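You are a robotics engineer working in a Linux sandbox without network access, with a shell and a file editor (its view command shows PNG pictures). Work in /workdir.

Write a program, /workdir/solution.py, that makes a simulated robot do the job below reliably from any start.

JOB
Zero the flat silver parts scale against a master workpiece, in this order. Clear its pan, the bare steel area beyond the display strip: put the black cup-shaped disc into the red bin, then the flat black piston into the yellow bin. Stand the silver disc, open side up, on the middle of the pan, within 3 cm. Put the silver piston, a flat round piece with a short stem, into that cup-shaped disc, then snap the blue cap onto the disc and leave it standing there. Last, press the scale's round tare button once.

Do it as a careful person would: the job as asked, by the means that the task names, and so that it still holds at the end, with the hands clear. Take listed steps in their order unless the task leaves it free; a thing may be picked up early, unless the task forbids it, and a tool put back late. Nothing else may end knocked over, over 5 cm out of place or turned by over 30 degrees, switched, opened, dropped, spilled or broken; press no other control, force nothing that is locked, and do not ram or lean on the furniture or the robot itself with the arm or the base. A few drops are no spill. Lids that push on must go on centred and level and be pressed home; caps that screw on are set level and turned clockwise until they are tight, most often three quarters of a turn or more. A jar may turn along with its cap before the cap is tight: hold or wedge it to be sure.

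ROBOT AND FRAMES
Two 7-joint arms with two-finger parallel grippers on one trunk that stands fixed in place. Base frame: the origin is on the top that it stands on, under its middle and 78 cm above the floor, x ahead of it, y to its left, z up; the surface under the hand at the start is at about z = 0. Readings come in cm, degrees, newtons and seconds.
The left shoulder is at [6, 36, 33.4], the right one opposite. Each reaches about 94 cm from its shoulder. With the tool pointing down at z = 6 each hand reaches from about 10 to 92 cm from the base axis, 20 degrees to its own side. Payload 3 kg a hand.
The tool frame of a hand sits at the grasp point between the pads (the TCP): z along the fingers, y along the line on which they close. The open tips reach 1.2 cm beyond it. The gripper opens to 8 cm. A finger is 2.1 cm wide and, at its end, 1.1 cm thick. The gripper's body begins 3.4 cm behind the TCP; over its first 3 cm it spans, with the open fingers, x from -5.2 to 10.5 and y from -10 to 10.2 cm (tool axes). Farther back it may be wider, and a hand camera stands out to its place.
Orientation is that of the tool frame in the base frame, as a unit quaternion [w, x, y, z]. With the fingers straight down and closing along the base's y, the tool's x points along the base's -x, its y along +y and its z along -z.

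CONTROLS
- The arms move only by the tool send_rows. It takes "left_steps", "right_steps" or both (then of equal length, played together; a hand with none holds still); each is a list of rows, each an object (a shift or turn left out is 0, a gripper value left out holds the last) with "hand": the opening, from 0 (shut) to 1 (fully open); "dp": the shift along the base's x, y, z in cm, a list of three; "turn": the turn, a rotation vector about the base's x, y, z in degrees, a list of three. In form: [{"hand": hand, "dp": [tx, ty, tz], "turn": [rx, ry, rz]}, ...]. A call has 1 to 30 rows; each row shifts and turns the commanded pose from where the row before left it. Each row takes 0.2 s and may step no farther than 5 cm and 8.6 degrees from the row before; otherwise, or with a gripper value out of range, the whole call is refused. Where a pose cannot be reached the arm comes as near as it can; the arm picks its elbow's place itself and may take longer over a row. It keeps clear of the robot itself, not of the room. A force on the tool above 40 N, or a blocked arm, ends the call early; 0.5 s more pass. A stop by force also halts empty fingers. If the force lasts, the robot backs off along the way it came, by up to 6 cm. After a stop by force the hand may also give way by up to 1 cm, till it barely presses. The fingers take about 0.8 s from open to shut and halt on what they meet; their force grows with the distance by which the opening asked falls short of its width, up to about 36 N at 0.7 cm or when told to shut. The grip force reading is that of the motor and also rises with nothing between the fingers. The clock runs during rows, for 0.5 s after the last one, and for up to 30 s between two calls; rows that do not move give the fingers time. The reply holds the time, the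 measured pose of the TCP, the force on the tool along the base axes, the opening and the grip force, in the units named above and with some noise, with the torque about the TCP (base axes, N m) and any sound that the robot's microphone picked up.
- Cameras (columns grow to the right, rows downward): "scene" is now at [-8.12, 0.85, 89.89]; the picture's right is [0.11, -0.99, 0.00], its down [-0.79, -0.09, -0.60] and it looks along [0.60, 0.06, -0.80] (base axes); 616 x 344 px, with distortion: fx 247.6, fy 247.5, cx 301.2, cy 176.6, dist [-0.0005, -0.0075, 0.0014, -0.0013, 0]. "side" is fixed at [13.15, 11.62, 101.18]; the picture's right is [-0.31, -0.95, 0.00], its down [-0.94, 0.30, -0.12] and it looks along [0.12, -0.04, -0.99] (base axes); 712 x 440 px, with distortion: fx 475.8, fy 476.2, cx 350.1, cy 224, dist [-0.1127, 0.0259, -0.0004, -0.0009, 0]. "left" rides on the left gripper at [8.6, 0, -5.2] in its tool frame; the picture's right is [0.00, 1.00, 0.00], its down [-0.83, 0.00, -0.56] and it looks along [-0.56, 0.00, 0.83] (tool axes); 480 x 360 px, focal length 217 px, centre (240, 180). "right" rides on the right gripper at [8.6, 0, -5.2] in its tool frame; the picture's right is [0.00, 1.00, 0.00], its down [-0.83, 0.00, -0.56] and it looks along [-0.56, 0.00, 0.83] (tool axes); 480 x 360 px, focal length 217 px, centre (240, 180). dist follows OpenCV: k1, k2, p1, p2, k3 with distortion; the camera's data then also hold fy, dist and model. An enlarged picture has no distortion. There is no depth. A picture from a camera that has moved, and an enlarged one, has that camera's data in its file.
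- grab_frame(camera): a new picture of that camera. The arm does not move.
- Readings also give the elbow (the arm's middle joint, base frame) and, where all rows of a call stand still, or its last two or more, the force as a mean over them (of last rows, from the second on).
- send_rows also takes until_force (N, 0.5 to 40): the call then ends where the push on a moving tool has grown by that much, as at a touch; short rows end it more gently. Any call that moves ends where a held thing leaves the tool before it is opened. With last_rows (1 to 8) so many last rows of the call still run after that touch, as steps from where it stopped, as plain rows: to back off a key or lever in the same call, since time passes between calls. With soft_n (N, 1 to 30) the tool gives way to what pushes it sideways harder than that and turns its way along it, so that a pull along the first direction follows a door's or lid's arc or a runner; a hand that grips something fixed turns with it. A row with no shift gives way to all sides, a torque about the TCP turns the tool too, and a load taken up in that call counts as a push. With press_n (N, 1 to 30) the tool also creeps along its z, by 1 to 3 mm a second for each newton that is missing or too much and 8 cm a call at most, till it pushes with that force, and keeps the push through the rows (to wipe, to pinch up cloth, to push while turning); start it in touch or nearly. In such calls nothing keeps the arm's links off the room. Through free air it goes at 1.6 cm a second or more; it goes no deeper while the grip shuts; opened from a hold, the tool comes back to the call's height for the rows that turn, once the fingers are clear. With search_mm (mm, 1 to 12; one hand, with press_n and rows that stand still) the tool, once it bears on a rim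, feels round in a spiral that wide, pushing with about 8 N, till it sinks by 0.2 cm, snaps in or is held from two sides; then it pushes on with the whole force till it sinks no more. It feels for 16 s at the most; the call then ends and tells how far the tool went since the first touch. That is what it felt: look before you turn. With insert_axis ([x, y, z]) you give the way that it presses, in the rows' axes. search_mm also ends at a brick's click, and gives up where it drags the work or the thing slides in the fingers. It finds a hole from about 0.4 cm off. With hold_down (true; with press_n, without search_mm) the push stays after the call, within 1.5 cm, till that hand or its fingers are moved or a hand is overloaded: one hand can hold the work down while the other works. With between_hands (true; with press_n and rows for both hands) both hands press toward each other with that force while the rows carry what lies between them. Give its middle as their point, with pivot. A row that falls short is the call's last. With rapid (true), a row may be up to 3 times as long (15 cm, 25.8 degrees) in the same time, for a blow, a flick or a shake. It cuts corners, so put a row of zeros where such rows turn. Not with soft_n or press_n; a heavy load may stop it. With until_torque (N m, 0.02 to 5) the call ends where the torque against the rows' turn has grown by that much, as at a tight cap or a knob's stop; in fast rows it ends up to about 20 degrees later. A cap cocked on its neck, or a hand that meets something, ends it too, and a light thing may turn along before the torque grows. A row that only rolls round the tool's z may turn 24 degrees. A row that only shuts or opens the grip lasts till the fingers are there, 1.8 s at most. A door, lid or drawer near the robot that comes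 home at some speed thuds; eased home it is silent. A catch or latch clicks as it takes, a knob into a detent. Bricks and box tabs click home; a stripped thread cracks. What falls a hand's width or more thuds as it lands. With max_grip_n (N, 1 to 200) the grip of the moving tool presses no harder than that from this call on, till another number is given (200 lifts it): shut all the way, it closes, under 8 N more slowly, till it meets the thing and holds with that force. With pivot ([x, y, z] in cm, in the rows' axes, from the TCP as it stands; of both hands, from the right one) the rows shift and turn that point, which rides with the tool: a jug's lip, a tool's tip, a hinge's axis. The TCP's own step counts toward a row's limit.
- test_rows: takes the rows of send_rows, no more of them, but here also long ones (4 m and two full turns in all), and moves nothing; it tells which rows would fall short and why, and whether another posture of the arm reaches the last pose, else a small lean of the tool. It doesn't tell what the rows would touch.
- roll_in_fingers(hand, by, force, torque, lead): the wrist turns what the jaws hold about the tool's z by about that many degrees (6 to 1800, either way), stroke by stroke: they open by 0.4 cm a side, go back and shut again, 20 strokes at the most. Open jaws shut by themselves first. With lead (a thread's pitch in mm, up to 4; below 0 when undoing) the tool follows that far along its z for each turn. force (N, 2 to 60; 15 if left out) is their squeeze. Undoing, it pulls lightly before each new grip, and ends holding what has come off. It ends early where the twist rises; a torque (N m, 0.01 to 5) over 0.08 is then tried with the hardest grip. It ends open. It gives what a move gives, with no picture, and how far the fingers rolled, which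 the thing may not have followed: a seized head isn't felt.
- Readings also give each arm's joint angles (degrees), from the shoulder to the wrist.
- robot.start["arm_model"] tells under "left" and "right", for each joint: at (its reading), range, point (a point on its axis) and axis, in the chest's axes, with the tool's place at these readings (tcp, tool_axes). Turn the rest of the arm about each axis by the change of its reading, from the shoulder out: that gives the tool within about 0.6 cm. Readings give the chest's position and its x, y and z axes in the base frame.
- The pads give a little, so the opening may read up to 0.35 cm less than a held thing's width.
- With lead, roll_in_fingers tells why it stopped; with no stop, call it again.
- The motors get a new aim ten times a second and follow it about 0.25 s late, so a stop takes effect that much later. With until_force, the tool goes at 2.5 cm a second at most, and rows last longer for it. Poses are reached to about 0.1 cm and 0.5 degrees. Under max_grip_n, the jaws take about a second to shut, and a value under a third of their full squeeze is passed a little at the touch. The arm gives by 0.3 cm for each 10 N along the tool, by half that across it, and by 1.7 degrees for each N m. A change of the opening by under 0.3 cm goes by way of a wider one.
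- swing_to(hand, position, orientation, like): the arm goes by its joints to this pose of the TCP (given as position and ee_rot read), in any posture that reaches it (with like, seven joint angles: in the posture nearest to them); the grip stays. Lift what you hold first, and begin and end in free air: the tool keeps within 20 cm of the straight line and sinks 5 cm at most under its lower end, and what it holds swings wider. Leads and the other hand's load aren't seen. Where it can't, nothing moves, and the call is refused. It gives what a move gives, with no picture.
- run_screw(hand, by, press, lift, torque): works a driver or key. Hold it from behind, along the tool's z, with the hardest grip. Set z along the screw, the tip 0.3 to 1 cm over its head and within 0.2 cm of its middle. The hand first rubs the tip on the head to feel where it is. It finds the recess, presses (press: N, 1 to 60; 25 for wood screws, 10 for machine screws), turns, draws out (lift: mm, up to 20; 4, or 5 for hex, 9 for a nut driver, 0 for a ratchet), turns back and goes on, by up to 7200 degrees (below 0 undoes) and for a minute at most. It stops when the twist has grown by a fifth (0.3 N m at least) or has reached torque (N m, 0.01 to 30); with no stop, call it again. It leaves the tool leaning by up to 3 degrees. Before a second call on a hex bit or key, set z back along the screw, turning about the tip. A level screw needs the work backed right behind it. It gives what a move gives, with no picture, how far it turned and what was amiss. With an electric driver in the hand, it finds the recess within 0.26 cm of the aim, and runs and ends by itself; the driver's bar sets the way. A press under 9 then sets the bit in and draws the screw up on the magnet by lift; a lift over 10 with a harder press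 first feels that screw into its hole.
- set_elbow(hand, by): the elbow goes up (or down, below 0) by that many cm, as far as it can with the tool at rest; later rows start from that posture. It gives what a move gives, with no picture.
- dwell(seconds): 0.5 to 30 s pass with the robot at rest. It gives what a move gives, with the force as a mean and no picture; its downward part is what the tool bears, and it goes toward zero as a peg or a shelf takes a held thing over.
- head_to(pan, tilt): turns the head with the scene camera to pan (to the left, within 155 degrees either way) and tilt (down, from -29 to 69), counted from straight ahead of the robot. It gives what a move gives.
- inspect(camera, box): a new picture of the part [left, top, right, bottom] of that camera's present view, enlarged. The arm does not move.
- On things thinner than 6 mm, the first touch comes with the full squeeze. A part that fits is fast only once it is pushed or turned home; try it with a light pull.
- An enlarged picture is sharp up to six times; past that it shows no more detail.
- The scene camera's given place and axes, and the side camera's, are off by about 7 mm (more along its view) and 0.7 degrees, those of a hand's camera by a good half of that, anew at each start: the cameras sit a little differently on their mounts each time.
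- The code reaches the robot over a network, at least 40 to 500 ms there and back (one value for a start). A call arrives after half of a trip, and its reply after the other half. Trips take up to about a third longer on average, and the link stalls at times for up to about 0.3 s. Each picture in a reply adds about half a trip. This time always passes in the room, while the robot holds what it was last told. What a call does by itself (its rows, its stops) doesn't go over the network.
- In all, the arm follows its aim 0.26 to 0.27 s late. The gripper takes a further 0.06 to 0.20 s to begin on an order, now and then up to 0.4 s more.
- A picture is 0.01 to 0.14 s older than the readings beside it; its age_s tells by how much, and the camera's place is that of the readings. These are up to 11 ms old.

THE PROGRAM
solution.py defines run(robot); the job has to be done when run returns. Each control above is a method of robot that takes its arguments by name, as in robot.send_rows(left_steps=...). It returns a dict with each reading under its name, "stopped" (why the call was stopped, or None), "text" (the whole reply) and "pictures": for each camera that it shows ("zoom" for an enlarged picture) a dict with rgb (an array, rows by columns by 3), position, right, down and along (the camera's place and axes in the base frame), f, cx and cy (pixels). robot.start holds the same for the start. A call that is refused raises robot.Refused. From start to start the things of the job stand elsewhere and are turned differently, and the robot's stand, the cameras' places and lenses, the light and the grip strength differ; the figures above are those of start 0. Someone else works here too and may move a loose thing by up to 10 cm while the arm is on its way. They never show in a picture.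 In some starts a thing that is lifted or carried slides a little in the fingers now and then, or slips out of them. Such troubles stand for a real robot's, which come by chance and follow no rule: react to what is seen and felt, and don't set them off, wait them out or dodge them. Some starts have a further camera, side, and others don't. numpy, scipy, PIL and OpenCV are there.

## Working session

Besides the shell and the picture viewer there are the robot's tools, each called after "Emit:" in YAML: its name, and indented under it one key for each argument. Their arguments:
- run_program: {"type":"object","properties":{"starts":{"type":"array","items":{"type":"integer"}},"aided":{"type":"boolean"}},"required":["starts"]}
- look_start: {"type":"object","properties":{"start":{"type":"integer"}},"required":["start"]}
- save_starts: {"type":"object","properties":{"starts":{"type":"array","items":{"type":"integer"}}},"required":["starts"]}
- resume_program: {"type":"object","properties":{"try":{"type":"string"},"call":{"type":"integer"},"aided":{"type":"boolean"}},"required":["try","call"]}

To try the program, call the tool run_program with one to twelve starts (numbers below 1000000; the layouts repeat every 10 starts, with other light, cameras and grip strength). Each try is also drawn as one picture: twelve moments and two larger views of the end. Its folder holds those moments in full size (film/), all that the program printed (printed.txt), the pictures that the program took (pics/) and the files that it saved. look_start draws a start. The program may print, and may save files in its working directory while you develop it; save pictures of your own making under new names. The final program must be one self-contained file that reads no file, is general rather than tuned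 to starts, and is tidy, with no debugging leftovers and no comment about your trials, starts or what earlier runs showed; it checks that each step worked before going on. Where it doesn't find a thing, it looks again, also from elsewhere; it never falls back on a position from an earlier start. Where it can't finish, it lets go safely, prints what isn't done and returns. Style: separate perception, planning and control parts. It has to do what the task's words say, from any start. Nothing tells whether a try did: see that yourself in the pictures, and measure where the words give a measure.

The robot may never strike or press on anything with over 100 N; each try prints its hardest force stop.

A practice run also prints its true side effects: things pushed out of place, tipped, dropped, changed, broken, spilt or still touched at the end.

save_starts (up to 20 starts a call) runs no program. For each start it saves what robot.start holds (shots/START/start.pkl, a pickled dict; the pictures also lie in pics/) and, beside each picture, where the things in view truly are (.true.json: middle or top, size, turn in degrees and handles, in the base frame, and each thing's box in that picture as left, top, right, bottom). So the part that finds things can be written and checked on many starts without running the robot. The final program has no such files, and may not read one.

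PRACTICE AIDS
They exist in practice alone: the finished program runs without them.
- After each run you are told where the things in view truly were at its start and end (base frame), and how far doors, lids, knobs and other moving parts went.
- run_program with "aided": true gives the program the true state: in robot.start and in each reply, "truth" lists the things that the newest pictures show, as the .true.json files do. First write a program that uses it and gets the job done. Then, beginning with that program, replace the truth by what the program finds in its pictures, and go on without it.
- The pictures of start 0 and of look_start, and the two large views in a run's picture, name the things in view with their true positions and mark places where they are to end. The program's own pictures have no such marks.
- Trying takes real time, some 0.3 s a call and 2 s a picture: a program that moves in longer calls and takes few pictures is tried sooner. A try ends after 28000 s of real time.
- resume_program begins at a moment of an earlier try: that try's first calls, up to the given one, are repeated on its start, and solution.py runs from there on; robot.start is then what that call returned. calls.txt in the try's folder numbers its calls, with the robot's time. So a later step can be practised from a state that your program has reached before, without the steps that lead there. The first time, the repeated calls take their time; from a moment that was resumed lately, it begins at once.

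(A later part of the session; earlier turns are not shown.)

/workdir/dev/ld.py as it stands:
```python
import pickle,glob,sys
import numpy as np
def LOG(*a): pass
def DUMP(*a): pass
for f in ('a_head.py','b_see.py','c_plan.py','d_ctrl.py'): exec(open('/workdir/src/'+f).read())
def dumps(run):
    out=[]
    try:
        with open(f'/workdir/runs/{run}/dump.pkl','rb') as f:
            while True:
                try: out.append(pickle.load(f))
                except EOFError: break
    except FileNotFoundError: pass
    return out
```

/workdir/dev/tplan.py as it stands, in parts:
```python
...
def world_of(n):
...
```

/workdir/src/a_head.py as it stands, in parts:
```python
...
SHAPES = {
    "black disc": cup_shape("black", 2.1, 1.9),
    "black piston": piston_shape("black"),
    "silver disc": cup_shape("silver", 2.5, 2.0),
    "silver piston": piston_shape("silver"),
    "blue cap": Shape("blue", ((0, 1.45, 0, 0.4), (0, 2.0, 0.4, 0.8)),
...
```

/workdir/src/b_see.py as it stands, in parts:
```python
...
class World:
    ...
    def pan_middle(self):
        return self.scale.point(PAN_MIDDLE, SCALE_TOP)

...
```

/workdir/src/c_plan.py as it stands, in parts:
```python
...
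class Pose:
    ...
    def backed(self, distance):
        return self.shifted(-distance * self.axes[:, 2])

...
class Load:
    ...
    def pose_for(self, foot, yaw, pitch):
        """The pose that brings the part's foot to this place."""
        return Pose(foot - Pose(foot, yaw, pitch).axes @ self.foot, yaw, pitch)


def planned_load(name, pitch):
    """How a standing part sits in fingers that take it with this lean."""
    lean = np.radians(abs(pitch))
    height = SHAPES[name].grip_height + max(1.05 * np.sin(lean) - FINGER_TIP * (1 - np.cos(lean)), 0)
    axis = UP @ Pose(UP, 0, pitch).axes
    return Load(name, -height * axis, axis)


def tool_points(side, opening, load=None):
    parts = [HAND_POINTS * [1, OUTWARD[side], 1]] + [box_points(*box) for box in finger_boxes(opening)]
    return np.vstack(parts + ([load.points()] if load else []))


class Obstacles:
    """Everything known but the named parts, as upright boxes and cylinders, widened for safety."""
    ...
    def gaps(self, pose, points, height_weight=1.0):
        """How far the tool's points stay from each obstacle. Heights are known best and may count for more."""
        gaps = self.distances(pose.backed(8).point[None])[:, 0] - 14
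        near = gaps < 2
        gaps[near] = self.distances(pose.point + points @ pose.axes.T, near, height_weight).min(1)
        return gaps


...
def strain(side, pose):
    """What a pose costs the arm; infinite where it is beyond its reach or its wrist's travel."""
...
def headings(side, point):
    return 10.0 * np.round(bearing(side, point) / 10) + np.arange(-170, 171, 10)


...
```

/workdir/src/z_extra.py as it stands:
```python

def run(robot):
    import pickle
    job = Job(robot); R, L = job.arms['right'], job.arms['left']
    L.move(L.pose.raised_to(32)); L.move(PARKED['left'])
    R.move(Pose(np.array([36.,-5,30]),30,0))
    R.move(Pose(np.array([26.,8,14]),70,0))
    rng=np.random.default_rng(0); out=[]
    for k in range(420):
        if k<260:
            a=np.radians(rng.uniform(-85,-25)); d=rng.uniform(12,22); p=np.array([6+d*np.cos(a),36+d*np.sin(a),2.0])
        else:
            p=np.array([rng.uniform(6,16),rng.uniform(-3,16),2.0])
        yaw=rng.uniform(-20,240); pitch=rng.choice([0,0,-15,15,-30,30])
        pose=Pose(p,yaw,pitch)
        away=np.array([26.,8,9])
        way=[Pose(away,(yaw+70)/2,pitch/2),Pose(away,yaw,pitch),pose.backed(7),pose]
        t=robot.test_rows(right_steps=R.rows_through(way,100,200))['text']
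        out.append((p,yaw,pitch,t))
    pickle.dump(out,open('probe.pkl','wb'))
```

```bash
cd /workdir && cat > dev/tmc2.py <<'EOF'
import sys
src=open('/workdir/dev/tplan.py').read().split("if __name__")[0]; exec(src)
names=['table','pole','baseL','baseR','pallet','carrier','work','leg','beams','bracket','panel','estop','scale']+['red']*4+['yellow']*4+['part']*5
cases=[(2,'silver piston',42,1),(3,'silver piston',42,6),(4,'silver piston',40,12),(6,'silver piston',42,6),(6,'silver piston',40,15),(6,'silver piston',41,2),(7,'silver piston',52,7),(7,'silver piston',50.7,1),(0,'silver piston',52,8),(5,'silver piston',47,2),(8,'silver piston',44,8),(9,'silver piston',52,5),
(3,'silver disc',15.3,21.6),(3,'silver disc',13,23),(3,'silver disc',16,26),(6,'blue cap',42,1),(6,'blue cap',44,-4),(0,'blue cap',47,-3),(7,'blue cap',55,-8)]
for n,name,x,y in cases[int(sys.argv[1])::2]:
    w=world_of(n)
    for k in ('black disc','black piston'): del w.parts[k]
    if name!='silver disc': w.parts['silver disc']=w.pan_middle()
    if name=='blue cap': del w.parts['silver piston']
    foot=w.parts[name]=np.array([x,y,0.]); obs=Obstacles(w,[name]); res=[]
    for side in ('right','left'):
        pts=tool_points(side,SHAPES[name].grip_width+0.9)
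        for pitch in range(-45,46,5):
            load=planned_load(name,pitch)
            for yaw in headings(side,foot):
                pose=load.pose_for(foot,yaw,pitch)
                if strain(side,pose)<np.inf:
                    g=obs.gaps(pose,pts,2.0); res.append((g.min(),side,yaw,pitch,names[g.argmin()],pose,pts))
    res.sort(key=lambda r:-r[0]); out=[]
    for g,side,yaw,pitch,nm,pose,pts in res[:3]:
        G=np.min([obs.gaps(pose.backed(d),pts,2.0) for d in (1.5,3,5,7)],0); G2=np.min([obs.gaps(pose.backed(d),pts,2.0) for d in (10,13)],0)
        out.append(f"{side[0]} y{yaw:.0f} p{pitch} {g:.1f} {nm} (appr {G.min():.1f} {names[G.argmin()]}, {G2.min():.1f})")
    print(n,name,x,y,' | '.join(out),flush=True)
EOF
python dev/tmc2.py 0 > /tmp/p1 & python dev/tmc2.py 1 > /tmp/p2; wait; cat /tmp/p1 /tmp/p2
```

```text
2 silver piston 42 1 r y0 p30 -0.1 leg (appr 0.4 scale, 2.4) | l y0 p30 -0.1 leg (appr 0.4 scale, 2.4) | r y-10 p30 -0.2 leg (appr 0.3 carrier, 2.3)
4 silver piston 40 12 r y-10 p10 -0.1 red (appr -0.1 pallet, 0.8) | r y0 p10 -0.1 red (appr 0.2 pallet, 1.1) | l y-10 p10 -0.1 red (appr -0.1 pallet, 0.8)
6 silver piston 40 15 r y10 p20 0.0 red (appr 0.9 scale, 2.0) | l y10 p20 0.0 red (appr 0.9 scale, 2.0) | l y10 p10 -0.0 carrier (appr -0.3 pallet, 0.6)
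7 silver piston 52 7 r y-20 p30 0.0 beams (appr -0.1 carrier, 2.1) | l y-20 p30 0.0 beams (appr -0.1 carrier, 2.1) | r y-10 p25 -0.3 scale (appr -0.2 carrier, 2.3)
0 silver piston 52 8 r y-10 p30 0.0 leg (appr 0.3 carrier, 2.1) | l y-10 p30 0.0 leg (appr 0.3 carrier, 2.1) | r y-20 p30 -0.0 carrier (appr -0.1 carrier, 1.5)
8 silver piston 44 8 r y0 p35 -0.5 table (appr -0.3 carrier, 2.1) | l y0 p35 -0.5 table (appr -0.3 carrier, 2.1) | r y-10 p35 -0.6 carrier (appr -0.7 carrier, 2.5)
3 silver disc 15.3 21.6 r y160 p10 -0.1 red (appr 0.3 red, 2.0) | r y250 p-35 -0.2 red (appr 0.2 red, -1.0) | r y250 p-40 -0.2 red (appr -0.2 pole, -2.3)
3 silver disc 16 26 r y170 p25 -0.6 red (appr -0.6 red, 2.5) | r y170 p30 -0.6 red (appr -0.6 red, 2.5) | r y130 p15 -0.6 red (appr -0.6 red, 2.3)
6 blue cap 44 -4 r y80 p20 0.2 yellow (appr 0.4 yellow, 2.6) | r y80 p15 0.1 yellow (appr 0.8 leg, 2.7) | r y80 p25 -0.0 yellow (appr 0.3 yellow, 2.5)
7 blue cap 55 -8 l y-130 p-45 0.1 carrier (appr 0.3 pallet, 2.0) | l y-140 p-45 0.0 yellow (appr 0.1 yellow, 2.1) | l y-150 p-40 -0.1 leg (appr 0.2 pallet, 2.0)
3 silver piston 42 6 r y0 p30 -0.1 leg (appr 0.6 leg, 2.9) | l y0 p30 -0.1 leg (appr 0.6 leg, 2.9) | r y-10 p30 -0.2 leg (appr 0.3 carrier, 3.0)
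6 silver piston 42 6 r y-20 p25 -0.9 leg (appr -0.9 carrier, 0.5) | r y-20 p20 -1.4 carrier (appr -1.4 carrier, -0.2) | l y-20 p25 -1.4 pallet (appr -1.0 pallet, 0.5)
6 silver piston 41 2 r y0 p20 -0.1 leg (appr 0.4 leg, 2.5) | l y0 p20 -0.1 leg (appr 0.4 leg, 2.5) | l y-110 p-45 -0.1 leg (appr 0.1 scale, 2.3)
7 silver piston 50.7 1 r y0 p20 0.1 part (appr 0.0 part, 2.8) | l y0 p20 0.1 part (appr 0.0 part, 2.8) | r y-10 p20 -0.1 leg (appr 0.0 part, 2.4)
5 silver piston 47 2 r y0 p30 -0.1 leg (appr 0.4 scale, 2.1) | l y0 p30 -0.1 leg (appr 0.4 scale, 2.1) | r y-10 p30 -0.1 leg (appr 0.3 carrier, 2.4)
9 silver piston 52 5 r y-10 p40 -2.6 beams (appr -2.0 carrier, 1.2) | l y-10 p40 -2.6 beams (appr -2.0 carrier, 1.2) | r y0 p40 -2.8 leg (appr -2.0 carrier, 1.7)
3 silver disc 13 23 l y-100 p-45 0.3 baseL (appr -0.6 pole, -2.2) | r y120 p10 -0.1 red (appr 0.3 baseL, 1.7) | r y90 p20 -0.1 baseL (appr 0.3 baseL, 2.0)
6 blue cap 42 1 r y30 p30 -0.6 yellow (appr -0.6 yellow, 2.7) | l y30 p30 -0.6 yellow (appr -0.6 yellow, 2.7) | r y30 p25 -0.7 leg (appr -0.2 leg, 2.0)
0 blue cap 47 -3 r y70 p0 -0.1 yellow (appr -0.1 yellow, 1.5) | l y-110 p0 -0.1 yellow (appr -0.1 yellow, 1.5) | r y140 p-45 -0.4 yellow (appr -0.6 yellow, 2.0)
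```

```bash
cd /workdir; ls; wc -l src/*.py; cat build.py; cat src/a_head.py
```

```text
build.py
dev
pics
runs
shots
solution.py
src
start0
  157 src/a_head.py
  475 src/b_see.py
  336 src/c_plan.py
  696 src/d_ctrl.py
   20 src/z_extra.py
 1684 total
import re,sys
s=''.join(open('/workdir/src/'+f).read() for f in ('a_head.py','b_see.py','c_plan.py','d_ctrl.py'))
if 'final' in sys.argv:
    s=re.sub(r'^ *LOG\(.*\n','',s,flags=re.M); s=re.sub(r'^.*# LOG\n\n?','',s,flags=re.M)
else:
    s+='''

def LOG(*a):
    with open("log.txt","a") as f: f.write(" ".join(str(x) for x in a).replace("np.float64","")+"\\n")
def DUMP(*a):
    import pickle
    with open("dump.pkl","ab") as f: pickle.dump(a,f)
'''
    if 'extra' in sys.argv: s+=open('/workdir/src/z_extra.py').read()
open('/workdir/solution.py','w').write(s)
"""Zero the parts scale against a master workpiece.

The file has four parts: the shapes of the things, perception (pictures in, places out),
planning (places in, hand poses out) and control (the arms and the steps of the job).
Lengths are in cm, angles in degrees, forces in newtons, places in the base frame.
"""
import itertools
from dataclasses import dataclass, replace

import cv2
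import numpy as np
from scipy.optimize import least_squares, minimize
from scipy.signal import correlate
from scipy.spatial.transform import Rotation

UP = np.array([0.0, 0.0, 1.0])


def turned(yaw):
    """The matrix of a turn about the vertical."""
    return Rotation.from_euler("z", yaw, degrees=True).as_matrix()


def flat_distance(a, b):
    return float(np.hypot(a[0] - b[0], a[1] - b[1]))


# ======================================================================================
# Shapes
# ======================================================================================

def circle(radius, centre=(0, 0)):
    angle = np.linspace(0, 2 * np.pi, 120, endpoint=False)
    return np.column_stack([np.cos(angle), np.sin(angle)]) * radius + centre


def oblong(half, corner=0.0, centre=(0, 0)):
    """Evenly spaced points round a rectangle with rounded corners."""
    arc = circle(corner + 1e-3)
    knots = arc + np.sign(np.roll(arc, -1, 0) + arc) * (np.array(half) - corner)
    knots = np.vstack([knots, knots[:1]])
    length = np.r_[0, np.cumsum(np.linalg.norm(np.diff(knots, axis=0), axis=1))]
    along = np.arange(0, length[-1], 0.05)
    return np.column_stack([np.interp(along, length, knots[:, k]) for k in (0, 1)]) + centre


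def box_points(lower, upper, spacing=1.2):
    ticks = [np.linspace(a, b, int(np.ceil((b - a) / spacing)) + 1) for a, b in zip(lower, upper)]
    points = np.array(list(itertools.product(*ticks)))
    return points[(np.isclose(points, lower) | np.isclose(points, upper)).any(1)]


def tube_points(radius, bottom, top):
    return np.array([(x, y, z) for x, y in circle(radius)[::6]
                     for z in np.linspace(bottom, top, int(np.ceil((top - bottom) / 1.2)) + 1)])


@dataclass(frozen=True)
class Shape:
    """A round thing, measured from the middle of its foot."""
    colour: str
    solids: tuple       # tubes: inner radius, outer radius, bottom, top
    edges: tuple        # circular edges that show from near by: radius, height
    marks: tuple        # circular edges that show from afar: radius, height, weight
    face: tuple         # a circle on its upper face: radius, height
    grip_height: float = 0.0
    grip_width: float = 0.0
    most_lean: float = 20.0     # of the fingers that take it
    least_score: float = 0.47   # of a fit that counts as a sighting

    @property
    def radius(self):
        return max(solid[1] for solid in self.solids)

    @property
    def height(self):
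        return max(solid[3] for solid in self.solids)

    def hull(self, foot, margin=0.0):
        """Points round the thing as it stands there."""
        return foot + tube_points(self.radius + margin, 0, self.height)


def cup_shape(colour, top, grip_height):
    return Shape(colour, ((0, 2.0, 0, 0.5), (1.5, 2.0, 0, top)),
                 ((1.935, top), (1.56, top), (1.995, top - 0.07), (1.5, top - 0.07), (0.4, 0.5)),
                 ((1.97, top, 0.55), (1.53, top, 0.45)), (1.75, top), grip_height, 4.0)


def piston_shape(colour):
    return Shape(colour, ((0, 1.43, 0, 0.6), (0, 1.48, 0.26, 0.34), (0, 0.4, 0, 1.55)),
                 ((1.365, 0.6), (1.425, 0.535), (1.425, 0.385), (1.47, 0.26), (1.42, 0.07), (0.335, 1.55), (0.4, 1.49)),
                 ((1.41, 0.55, 0.75), (0.38, 1.55, 0.25)), (0.95, 0.6), 1.97, 0.8, least_score=0.4)


SHAPES = {
    "black disc": cup_shape("black", 2.1, 1.9),
    "black piston": piston_shape("black"),
    "silver disc": cup_shape("silver", 2.5, 2.0),
    "silver piston": piston_shape("silver"),
    "blue cap": Shape("blue", ((0, 1.45, 0, 0.4), (0, 2.0, 0.4, 0.8)),
                      ((1.935, 0.8), (1.995, 0.735), (2.0, 0.48), (0.45, 0.8)),
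                      ((1.98, 0.75, 1.0),), (1.2, 0.8), 1.55, 4.0, most_lean=10.0),
    "tare button": Shape("black", ((0, 0.9, 0, 0.25),), ((0.9, 0.2), (0.9, 0.02)),
                         ((0.9, 0.15, 1.0),), (0.75, 0.25)),
}
# The silver disc with the silver piston down on its floor; the edges are the piston's.
SEATED_PISTON = Shape("silver", ((1.5, 2.0, 0, 2.5), (0, 1.43, 0, 1.1), (0, 0.4, 0, 2.05)),
                      ((1.365, 1.1), (1.425, 1.035), (0.335, 2.05), (0.4, 1.99)), (), (0.3, 2.05), least_score=0.4)
BORE_RADIUS = 1.5
CAP_SEAT = 2.1      # the height of the cap's foot over the disc's when it is on

SCALE_HALF, SCALE_TOP, SCALE_CORNER = (8.35, 7.85), 1.8, 1.7
PAN_MIDDLE, TARE_BUTTON, DISPLAY = (1.8, 0.0), (-6.2, -5.2), (-6.15, 0.0)   # in the scale's frame
DISPLAY_HALF = (1.25, 3.0)
BIN_HALF, BIN_TOP, BIN_LOW_END, BIN_SLOPE_START, BIN_FLOOR = (7.5, 5.0), 5.0, 3.0, 2.3, 0.3
PALLET_HALF, PALLET_TOP, PALLET_HOLE, PALLET_HOLE_RADIUS = (5.75, 9.25), 15.2, (3.15, 6.35), 2.15

CAMERA_PLACE = np.array([8.6, 0.0, -5.2])       # of a hand's camera, in the tool frame
CAMERA_AXES = ((0, 1, 0), (-0.8275, 0, -0.5615), (-0.5615, 0, 0.8275))      # right, down, along
FINGER_TIP = 1.2
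PALM = ((-3.2, -10.2, -3.5), (3.2, 10.2, -3.4))


def finger_boxes(opening):
    """Lower and upper corners of the boxes that hold the two fingers, in the tool frame."""
    boxes = []
    for side in (-1, 1):
        for thickness, back, front in ((1.25, -0.9, FINGER_TIP), (2.0, -2.0, -0.7), (2.8, -3.4, -1.8)):
            y = sorted((side * opening / 2, side * (opening / 2 + thickness)))
            boxes.append(((-1.05, y[0], back), (1.05, y[1], front)))
    return boxes


@dataclass(frozen=True)
class Place:
    """Where an oblong thing stands."""
    x: float
    y: float
    yaw: float

    def __repr__(self): return f"({self.x:.1f},{self.y:.1f},{self.yaw:.0f})"  # LOG

    @property
    def middle(self):
        return np.array([self.x, self.y, 0.0])

    def point(self, local, z=0.0):
        return self.middle + turned(self.yaw) @ [local[0], local[1], z]

    def local(self, points):
        return (points - self.middle) @ turned(self.yaw)

    def covers(self, points, half, margin=0.0):
        return (np.abs(self.local(points)[..., :2]) <= np.add(half, margin)).all(-1)
```

```bash
cd /workdir; cat src/c_plan.py
```

```text
# ======================================================================================
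# Planning
# ======================================================================================

SHOULDERS = {"left": np.array([6.0, 36.0, 33.4]), "right": np.array([6.0, -36.0, 33.4])}
OUTWARD = {"left": 1, "right": -1}
HOVER = 7.0         # from this far back along the tool, the hand looks at its work
MOST_SLIDE = 1.6    # a part that slides farther down in the fingers falls out

# The conveyor and what stands by it, as boxes in the pallet's frame.
STATION = (((-5.75, -9.25, 14.5), (5.75, 9.25, 15.2)),      # pallet
           ((-4.8, -8, 10.8), (4.8, 8, 14.5)),              # its carrier
           ((-5.2, -8.4, 15.2), (5.2, 8.4, 17.4)),          # workpieces on it
           ((-4.5, -9, 0), (3, -2.5, 10.8)),                # leg
           ((-2.5, -9, 6), (60, 80, 11)),                   # beams
           ((-9.5, 22, 0), (-2, 30, 13.5)),                 # sensor bracket
           ((-21, 31, 0), (-8, 56, 7)),                     # control panel
           ((-12.7, 33, 0), (-8.3, 37.3, 8.7)))             # emergency stop
CAMERA_POLE = ((-12, -2.5, 0), (6.5, 2.5, 100))
ARM_BASE_RADIUS, ARM_BASE_TOP = 10.3, 42.0      # with the room that the robot keeps round itself

# The left hand and wrist without the fingers, as boxes in the tool frame; the right ones mirror them.
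HAND = (((-3.2, -10.2, -9.5), (3.2, 10.2, -3.4)),
        ((-5.2, -3.2, -8.0), (-3.2, 3.2, -3.8)),
        ((7.2, -1.3, -7.8), (10.5, 1.3, -4.2)),
        ((3.2, -1.3, -9.5), (9.0, 1.3, -6.0)),
        ((-5.0, 3.0, -15.0), (5.0, 9.5, -10.3)),
        ((-0.8, -10.8, -12.8), (0.8, -4.0, -7.0)))
WRIST = ((4.5, -15.5, -9.5), (5.6, -20.0, -15.5))           # radius, back, front


@dataclass(frozen=True)
class Pose:
    """A pose of the tool: pointing down, leant toward its heading by `pitch`, turned by `yaw`."""
    point: np.ndarray
    yaw: float = 0.0
    pitch: float = 0.0

    @property
    def axes(self):
        (c, d), (s, t) = np.cos(np.radians([self.yaw, self.pitch])), np.sin(np.radians([self.yaw, self.pitch]))
        return np.array([[-c * d, -s, c * t], [-s * d, c, s * t], [-t, 0, -d]])

    def shifted(self, shift):
        return replace(self, point=self.point + shift)

    def backed(self, distance):
        return self.shifted(-distance * self.axes[:, 2])

    def backed_to(self, z):
        return self.backed(max(z - self.point[2], 0) / -self.axes[2, 2])

    def raised_to(self, z):
        return self.shifted(max(z - self.point[2], 0) * UP)


HAND_POINTS = np.vstack([box_points(*box) for box in HAND] + [tube_points(*tube) for tube in WRIST])


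@dataclass(frozen=True)
class Load:
    """A part in the fingers: its foot and its axis in the tool frame."""
    name: str
    foot: np.ndarray
    axis: np.ndarray

    def points(self):
        points = np.vstack([tube_points(*solid[1:]) for solid in SHAPES[self.name].solids])
        return self.foot + points @ frame_about(self.axis).T

    @property
    def upright_pitch(self):
        """The lean of the tool at which the part stands upright."""
        return float(np.degrees(np.arctan2(-self.axis[0], -self.axis[2])))

    def pose_for(self, foot, yaw, pitch):
        """The pose that brings the part's foot to this place."""
        return Pose(foot - Pose(foot, yaw, pitch).axes @ self.foot, yaw, pitch)


def planned_load(name, pitch):
    """How a standing part sits in fingers that take it with this lean."""
    lean = np.radians(abs(pitch))
    height = SHAPES[name].grip_height + max(1.05 * np.sin(lean) - FINGER_TIP * (1 - np.cos(lean)), 0)
    axis = UP @ Pose(UP, 0, pitch).axes
    return Load(name, -height * axis, axis)


def tool_points(side, opening, load=None):
    parts = [HAND_POINTS * [1, OUTWARD[side], 1]] + [box_points(*box) for box in finger_boxes(opening)]
    return np.vstack(parts + ([load.points()] if load else []))


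class Obstacles:
    """Everything known but the named parts, as upright boxes and cylinders, widened for safety."""

    def __init__(self, world, without=()):
        origin = Place(0, 0, 0)
        solids = [(origin, (-200, -200, -10), (200, 200, 0), 0), (origin, *CAMERA_POLE, 0)]
        solids += [(Place(x, y, 0), (0, 0, 0), (0, 0, ARM_BASE_TOP), ARM_BASE_RADIUS) for x, y, _ in SHOULDERS.values()]
        if world.pallet:
            solids += [(world.pallet, np.subtract(lower, 0.4 * UP), np.add(upper, 0.4 * UP), 0.5)
                       for lower, upper in STATION]
        if world.scale:
            solids.append((world.scale, (*np.negative(SCALE_HALF), 0), (*SCALE_HALF, SCALE_TOP), 0.3))
        x, y = BIN_HALF
        for place in world.bins.values():
            solids += [(place, (*lower, 0), (*upper, BIN_TOP), 0.5) for lower, upper in (
                ((-x, -y), (x, 0.3 - y)), ((-x, y - 0.3), (x, y)), ((-x, -y), (0.3 - x, y)), ((x - 0.3, -y), (x, y)))]
        solids += [(Place(foot[0], foot[1], 0), (0, 0, 0), (0, 0, foot[2] + SHAPES[name].height), SHAPES[name].radius + 0.2)
                   for name, foot in world.parts.items() if name not in without]
        middles = [np.add(lower, upper) / 2 for _, lower, upper, _ in solids]
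        self.middle = np.array([solid[0].point(middle, middle[2]) for solid, middle in zip(solids, middles)])
        self.axes = np.array([turned(solid[0].yaw) for solid in solids])
        self.half = np.array([np.subtract(upper, lower) / 2 for _, lower, upper, _ in solids])
        self.margin = np.array([solid[3] for solid in solids])
        self.unreached = world.unreached

    def bar(self, side, pose):
        """Whether the arm has already failed to reach much the same pose."""
        return any(side == arm and flat_distance(pose.point, other.point) < 4 and abs(pose.yaw - other.yaw) < 25
                   for arm, other in self.unreached)

    def distances(self, points, which=slice(None), height_weight=1.0):
        out = np.abs((points - self.middle[which, None]) @ self.axes[which]) - self.half[which, None]
        beside = (np.hypot(np.maximum(out[..., 0], 0), np.maximum(out[..., 1], 0))
                  + np.minimum(np.maximum(out[..., 0], out[..., 1]), 0) - self.margin[which, None])
        above = height_weight * out[..., 2]
        return np.hypot(np.maximum(beside, 0), np.maximum(above, 0)) + np.minimum(np.maximum(beside, above), 0)

    def gaps(self, pose, points, height_weight=1.0):
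        """How far the tool's points stay from each obstacle. Heights are known best and may count for more."""
        gaps = self.distances(pose.backed(8).point[None])[:, 0] - 14
        near = gaps < 2
        gaps[near] = self.distances(pose.point + points @ pose.axes.T, near, height_weight).min(1)
        return gaps


def bearing(side, point):
    return float(np.degrees(np.arctan2(*(point - SHOULDERS[side])[1::-1])))


def strain(side, pose):
    """What a pose costs the arm; infinite where it is beyond its reach or its wrist's travel."""
    along = pose.axes[:, 2]
    flange = pose.point - 20.7 * along - SHOULDERS[side]
    inward = along * (flange @ along) - flange
    span = np.linalg.norm(flange + 8.8 * inward / np.linalg.norm(inward))
    twist = OUTWARD[side] * (bearing(side, pose.point) - pose.yaw)
    if not (23 < span < 70.5 and -105 < twist < 170):
        return np.inf
    return max(30 - span, 0) + 0.5 * max(span - 65, 0) + (twist / 110) ** 2


def headings(side, point):
    return 10.0 * np.round(bearing(side, point) / 10) + np.arange(-170, 171, 10)


def best_stance(side, obstacles, points, options, approach=(0, 1.5, 3, 5, HOVER, 10, 13)):
    """Of the (cost, pose) options, the cheapest once reach and room along its approach are counted."""
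    ranked = [(cost + max(strain(side, pose), strain(side, pose.backed(min(approach[-1], HOVER + 2)))), pose)
              for cost, pose in options if not obstacles.bar(side, pose)]
    best = (np.inf, None)
    for cost, pose in sorted(ranked, key=lambda option: option[0]):
        if cost >= best[0]:
            break
        gaps = np.inf
        for distance in approach:
            gaps = np.minimum(gaps, obstacles.gaps(pose.backed(distance), points, 2.0))
            if gaps.min() < -0.02:
                break
        else:
            cost += 1.5 * np.sum(np.maximum(1.5 - gaps, 0) ** 2)
            best = min(best, (cost, pose), key=lambda option: option[0])
    return best


def open_width(name):
    return SHAPES[name].grip_width + 1.8


def bin_spots(place):
    """Places for a part's foot in a bin, each with its cost: off the middle or above the floor is worse."""
    return [(0.3 * abs(along) + 1.2 * drop, place.point((along, 0), BIN_FLOOR + drop))
            for along in (0, -2, 2, -3.5, 3.5) for drop in (0, 1, 2)]


def free_spots(world, near):
    """Level places on the table or the pan with nothing else near by, each with its cost."""
    points = Grid(near, 14, 2.0).points().reshape(-1, 3)
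    points[:, 2] = world.floor(points)
    room = Obstacles(world).distances(points + 0.05 * UP, height_weight=100).min(0)
    level = world.scale.covers(points, SCALE_HALF, -2.5) & (world.scale.local(points)[:, 0] > -2) | (points[:, 2] == 0)
    return [(0.3 * flat_distance(point, near), point) for point in points[(room > 2.6) & level]
            if all(flat_distance(point, other) > 5 for other in world.taken)]


def plan_release(side, world, load, spots, yaw, tilt):
    """The pose in which the hand lets go of its load on one of the (cost, foot) spots,
    with about this yaw, and with the load tilted by no more than `tilt`."""
    options = [(cost + 0.01 * abs(heading - yaw) + 0.15 * abs(lean), load.pose_for(foot, heading, load.upright_pitch + lean))
               for cost, foot in spots for heading in headings(side, foot) for lean in np.arange(-tilt, tilt + 1, 10)]
    obstacles = Obstacles(world, [load.name, *world.parts_at(spots[0][1])])
    return best_stance(side, obstacles, tool_points(side, SHAPES[load.name].grip_width + 1.0), options)


def plan_grasp(world, name, spots, tilt, side_costs):
    """The arm and the grasp with which a part is best taken to one of the spots."""
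    foot = world.parts[name]
    obstacles = Obstacles(world, world.parts_at(foot))
    best = (np.inf, None, None)
    for side, pitch in itertools.product(sorted(side_costs, key=side_costs.get), (0, 5, -5, 10, -10, 15, -15, 20, -20)):
        cost = side_costs[side] + 0.12 * abs(pitch)
        if cost < best[0] and abs(pitch) <= SHAPES[name].most_lean:
            load = planned_load(name, pitch)
            taking, grasp = best_stance(side, obstacles, tool_points(side, open_width(name)),
                                        [(cost, load.pose_for(foot, yaw, pitch)) for yaw in headings(side, foot)])
            if taking < best[0]:
                leaving, _ = plan_release(side, world, load, spots, grasp.yaw, tilt)
                best = min(best, (taking + leaving, side, grasp), key=lambda option: option[0])
    return best[1:]


def entry_way(load, mouth, yaw, depth, lean):
    """Poses that lead a load into the bore of a loose cup. A close fit is entered at a lean: its low
    edge dips in and draws the cup along, which centres it, and only then is it set upright and sunk."""
    toward = -np.sign(lean) * turned(yaw)[:, 0]

    def pose(ahead, below, angle):
        """With the low edge so far ahead of the mouth's middle, and so far below it."""
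        cos, sin = np.cos(np.radians(angle)), abs(np.sin(np.radians(angle)))
        foot = mouth + (ahead - BORE_RADIUS * cos) * toward + (BORE_RADIUS * sin - below) * UP
        return load.pose_for(foot, yaw, load.upright_pitch + angle)

    dip = 0.08 + 0.008 * abs(lean)
    inward = [pose(0.9, dip, lean), pose(1.75, dip, lean), pose(2.0, dip, 0)] if lean else []
    return [pose(0.9, -0.6, lean), *inward, pose(2.0, depth, 0)]


def plan_entry(side, world, load, mouth, yaw, depth, leans):
    """The way into the bore at the first of the leans for which there is room, or else straight down."""
    obstacles, points = Obstacles(world, world.parts_at(mouth)), tool_points(side, SHAPES[load.name].grip_width)
    for lean in sorted(leans, key=lambda lean: -abs(lean) + 0.05 * abs(load.upright_pitch + lean)):
        way = entry_way(load, mouth, yaw, depth, lean)
        if all(strain(side, pose) < 2 + strain(side, way[-1]) and obstacles.gaps(pose, points).min() > 0.2 for pose in way):
            return way
    return entry_way(load, mouth, yaw, depth, 0)


def plan_press(world, point, opening, side_costs):
    """The arm and the pose with which the shut fingertips, or one of the open ones, best rest on a point."""
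    def resting(yaw, pitch):
        tip = (0, -opening / 2 - 0.55, FINGER_TIP) if opening else (0.9 * np.clip(pitch / 10, -1, 1), 0, FINGER_TIP)
        return Pose(point - Pose(point, yaw, pitch).axes @ tip, yaw, pitch)

    obstacles, most_lean = Obstacles(world, world.parts_at(point)), 5 if opening else 15
    plans = [(*best_stance(side, obstacles, tool_points(side, opening),
                           [(cost + 0.3 * abs(pitch), resting(yaw, pitch))
                            for yaw in headings(side, point) for pitch in range(-most_lean, most_lean + 1, 5)]), side)
             for side, cost in side_costs.items()]
    _, pose, side = min(plans, key=lambda plan: plan[0])
    return side, pose


def plan_look(side, world, point, yaw, opening, distance=HOVER + 2):
    """A free pose from which the hand's camera sees a point from near by, with about this yaw."""
    options = [(0.03 * abs(heading - yaw) + 0.1 * abs(pitch) + 0.3 * more, Pose(point, heading, pitch).backed(distance + more))
               for heading in headings(side, point) for pitch in (0, -15, 15) for more in (0, 4, 8, 14)]
    return best_stance(side, Obstacles(world), tool_points(side, opening), options, approach=(0, 3, 6))[1]


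def plan_camera_check(side, world, opening):
    """The part that stands most freely within the arm's reach, and poses that see it from several sides."""
    obstacles = Obstacles(world)

    def merit(name):
        foot = world.parts[name]
        covered = any(world.parts[other][2] > foot[2] for other in world.parts_at(foot))
        room = min(obstacles.distances(foot[None] + 14 * UP).min(), 11)
        effort = strain(side, Pose(foot + 9 * UP, bearing(side, foot)))
        return room + 3 * SHAPES[name].radius - 2 * effort - 100 * (covered or world.in_bins(foot))

    name = max(world.parts, key=merit)
    top = world.parts[name] + SHAPES[name].height * UP
    middle = bearing(side, top) - 20 * OUTWARD[side]
    poses = [plan_look(side, world, top + turned(middle + turn) @ [abs(aside), aside, 0], middle + turn, opening, distance)
             for turn, distance, aside in ((0, 17, 0), (-85, 10, 2), (-85, 5, 0), (0, 9, -3), (85, 10, -2), (85, 5, 0), (0, 5, 0))]
    return name, [pose for pose in poses if pose is not None]


def sweep(start, goal, pivot=None):
    """Poses from one to another, on a straight line or on an arc round a shoulder."""
    count = int(max(np.linalg.norm(goal.point - start.point) / 1.2, abs(goal.yaw - start.yaw) / 5,
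                    abs(goal.pitch - start.pitch) / 4)) + 1
    ends = np.array([[*pose.point, pose.yaw, pose.pitch] for pose in (start, goal)])
    if pivot is not None:
        spokes = (ends[:, :2] - pivot[:2]) @ [1, 1j]
        ends[:, 0], ends[:, 1] = np.abs(spokes), np.angle(spokes)
    values = np.linspace(ends[0], ends[1], count + 1)[1:]
    if pivot is not None:
        values[:, :2] = pivot[:2] + values[:, :1] * np.column_stack([np.cos(values[:, 1]), np.sin(values[:, 1])])
    return [Pose(value[:3], value[3], value[4]) for value in values]


def crossings(side, start, goal):
    """Ways from one pose to another: straight, round the shoulder, round either corner, and off to a side."""
    yield sweep(start, goal)
    yield sweep(start, goal, SHOULDERS[side])
    for first, second in ((start, goal), (goal, start)):
        corner = Pose(np.array([first.point[0], second.point[1], max(start.point[2], goal.point[2])]),
                      (start.yaw + goal.yaw) / 2, (start.pitch + goal.pitch) / 2)
        yield sweep(start, corner) + sweep(corner, goal)
    for aside in ((6, 0, 0), (-6, 0, 0), (0, 8, 0), (0, -8, 0), (14, 0, 0)):
        first, second = start.shifted(aside), goal.shifted(aside)
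        yield sweep(start, first) + sweep(first, second) + sweep(second, goal)


def plan_routes(side, world, opening, load, start, goal, lowest):
    """Free ways, the lowest first and none lower than `lowest`: up or back along the tool, across, and in again.
    On the way across, there is room for a load to slide down in the fingers."""
    def free(poses, points, room):
        return all(obstacles.gaps(pose, points).min() > room for pose in poses)

    obstacles, tool = Obstacles(world), tool_points(side, opening, load)
    sagging = np.vstack([tool, load.points() - MOST_SLIDE * load.axis]) if load else tool
    tightest = min(obstacles.gaps(pose, tool).min() for pose in (start, goal))
    for height in lowest + np.array([0, 0.7, 1.5, 2.5, 3.5, 5, 7, 10, 13, 16, 20, 25]):
        for lift in (Pose.backed_to, Pose.raised_to) if max(abs(start.pitch), abs(goal.pitch)) > 2 else (Pose.raised_to,):
            leave, arrive = lift(start, height), lift(goal, height)
            out, into = sweep(start, leave), sweep(arrive, goal)
            if free((leave, arrive), sagging, 0.3) and free(out + into, tool, min(tightest - 0.1, 0.2)):
                for across in crossings(side, leave, arrive):
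                    if all(strain(side, pose) < np.inf for pose in across[2:]) and free(across, sagging, 0.3):
                        yield out + across + into
```

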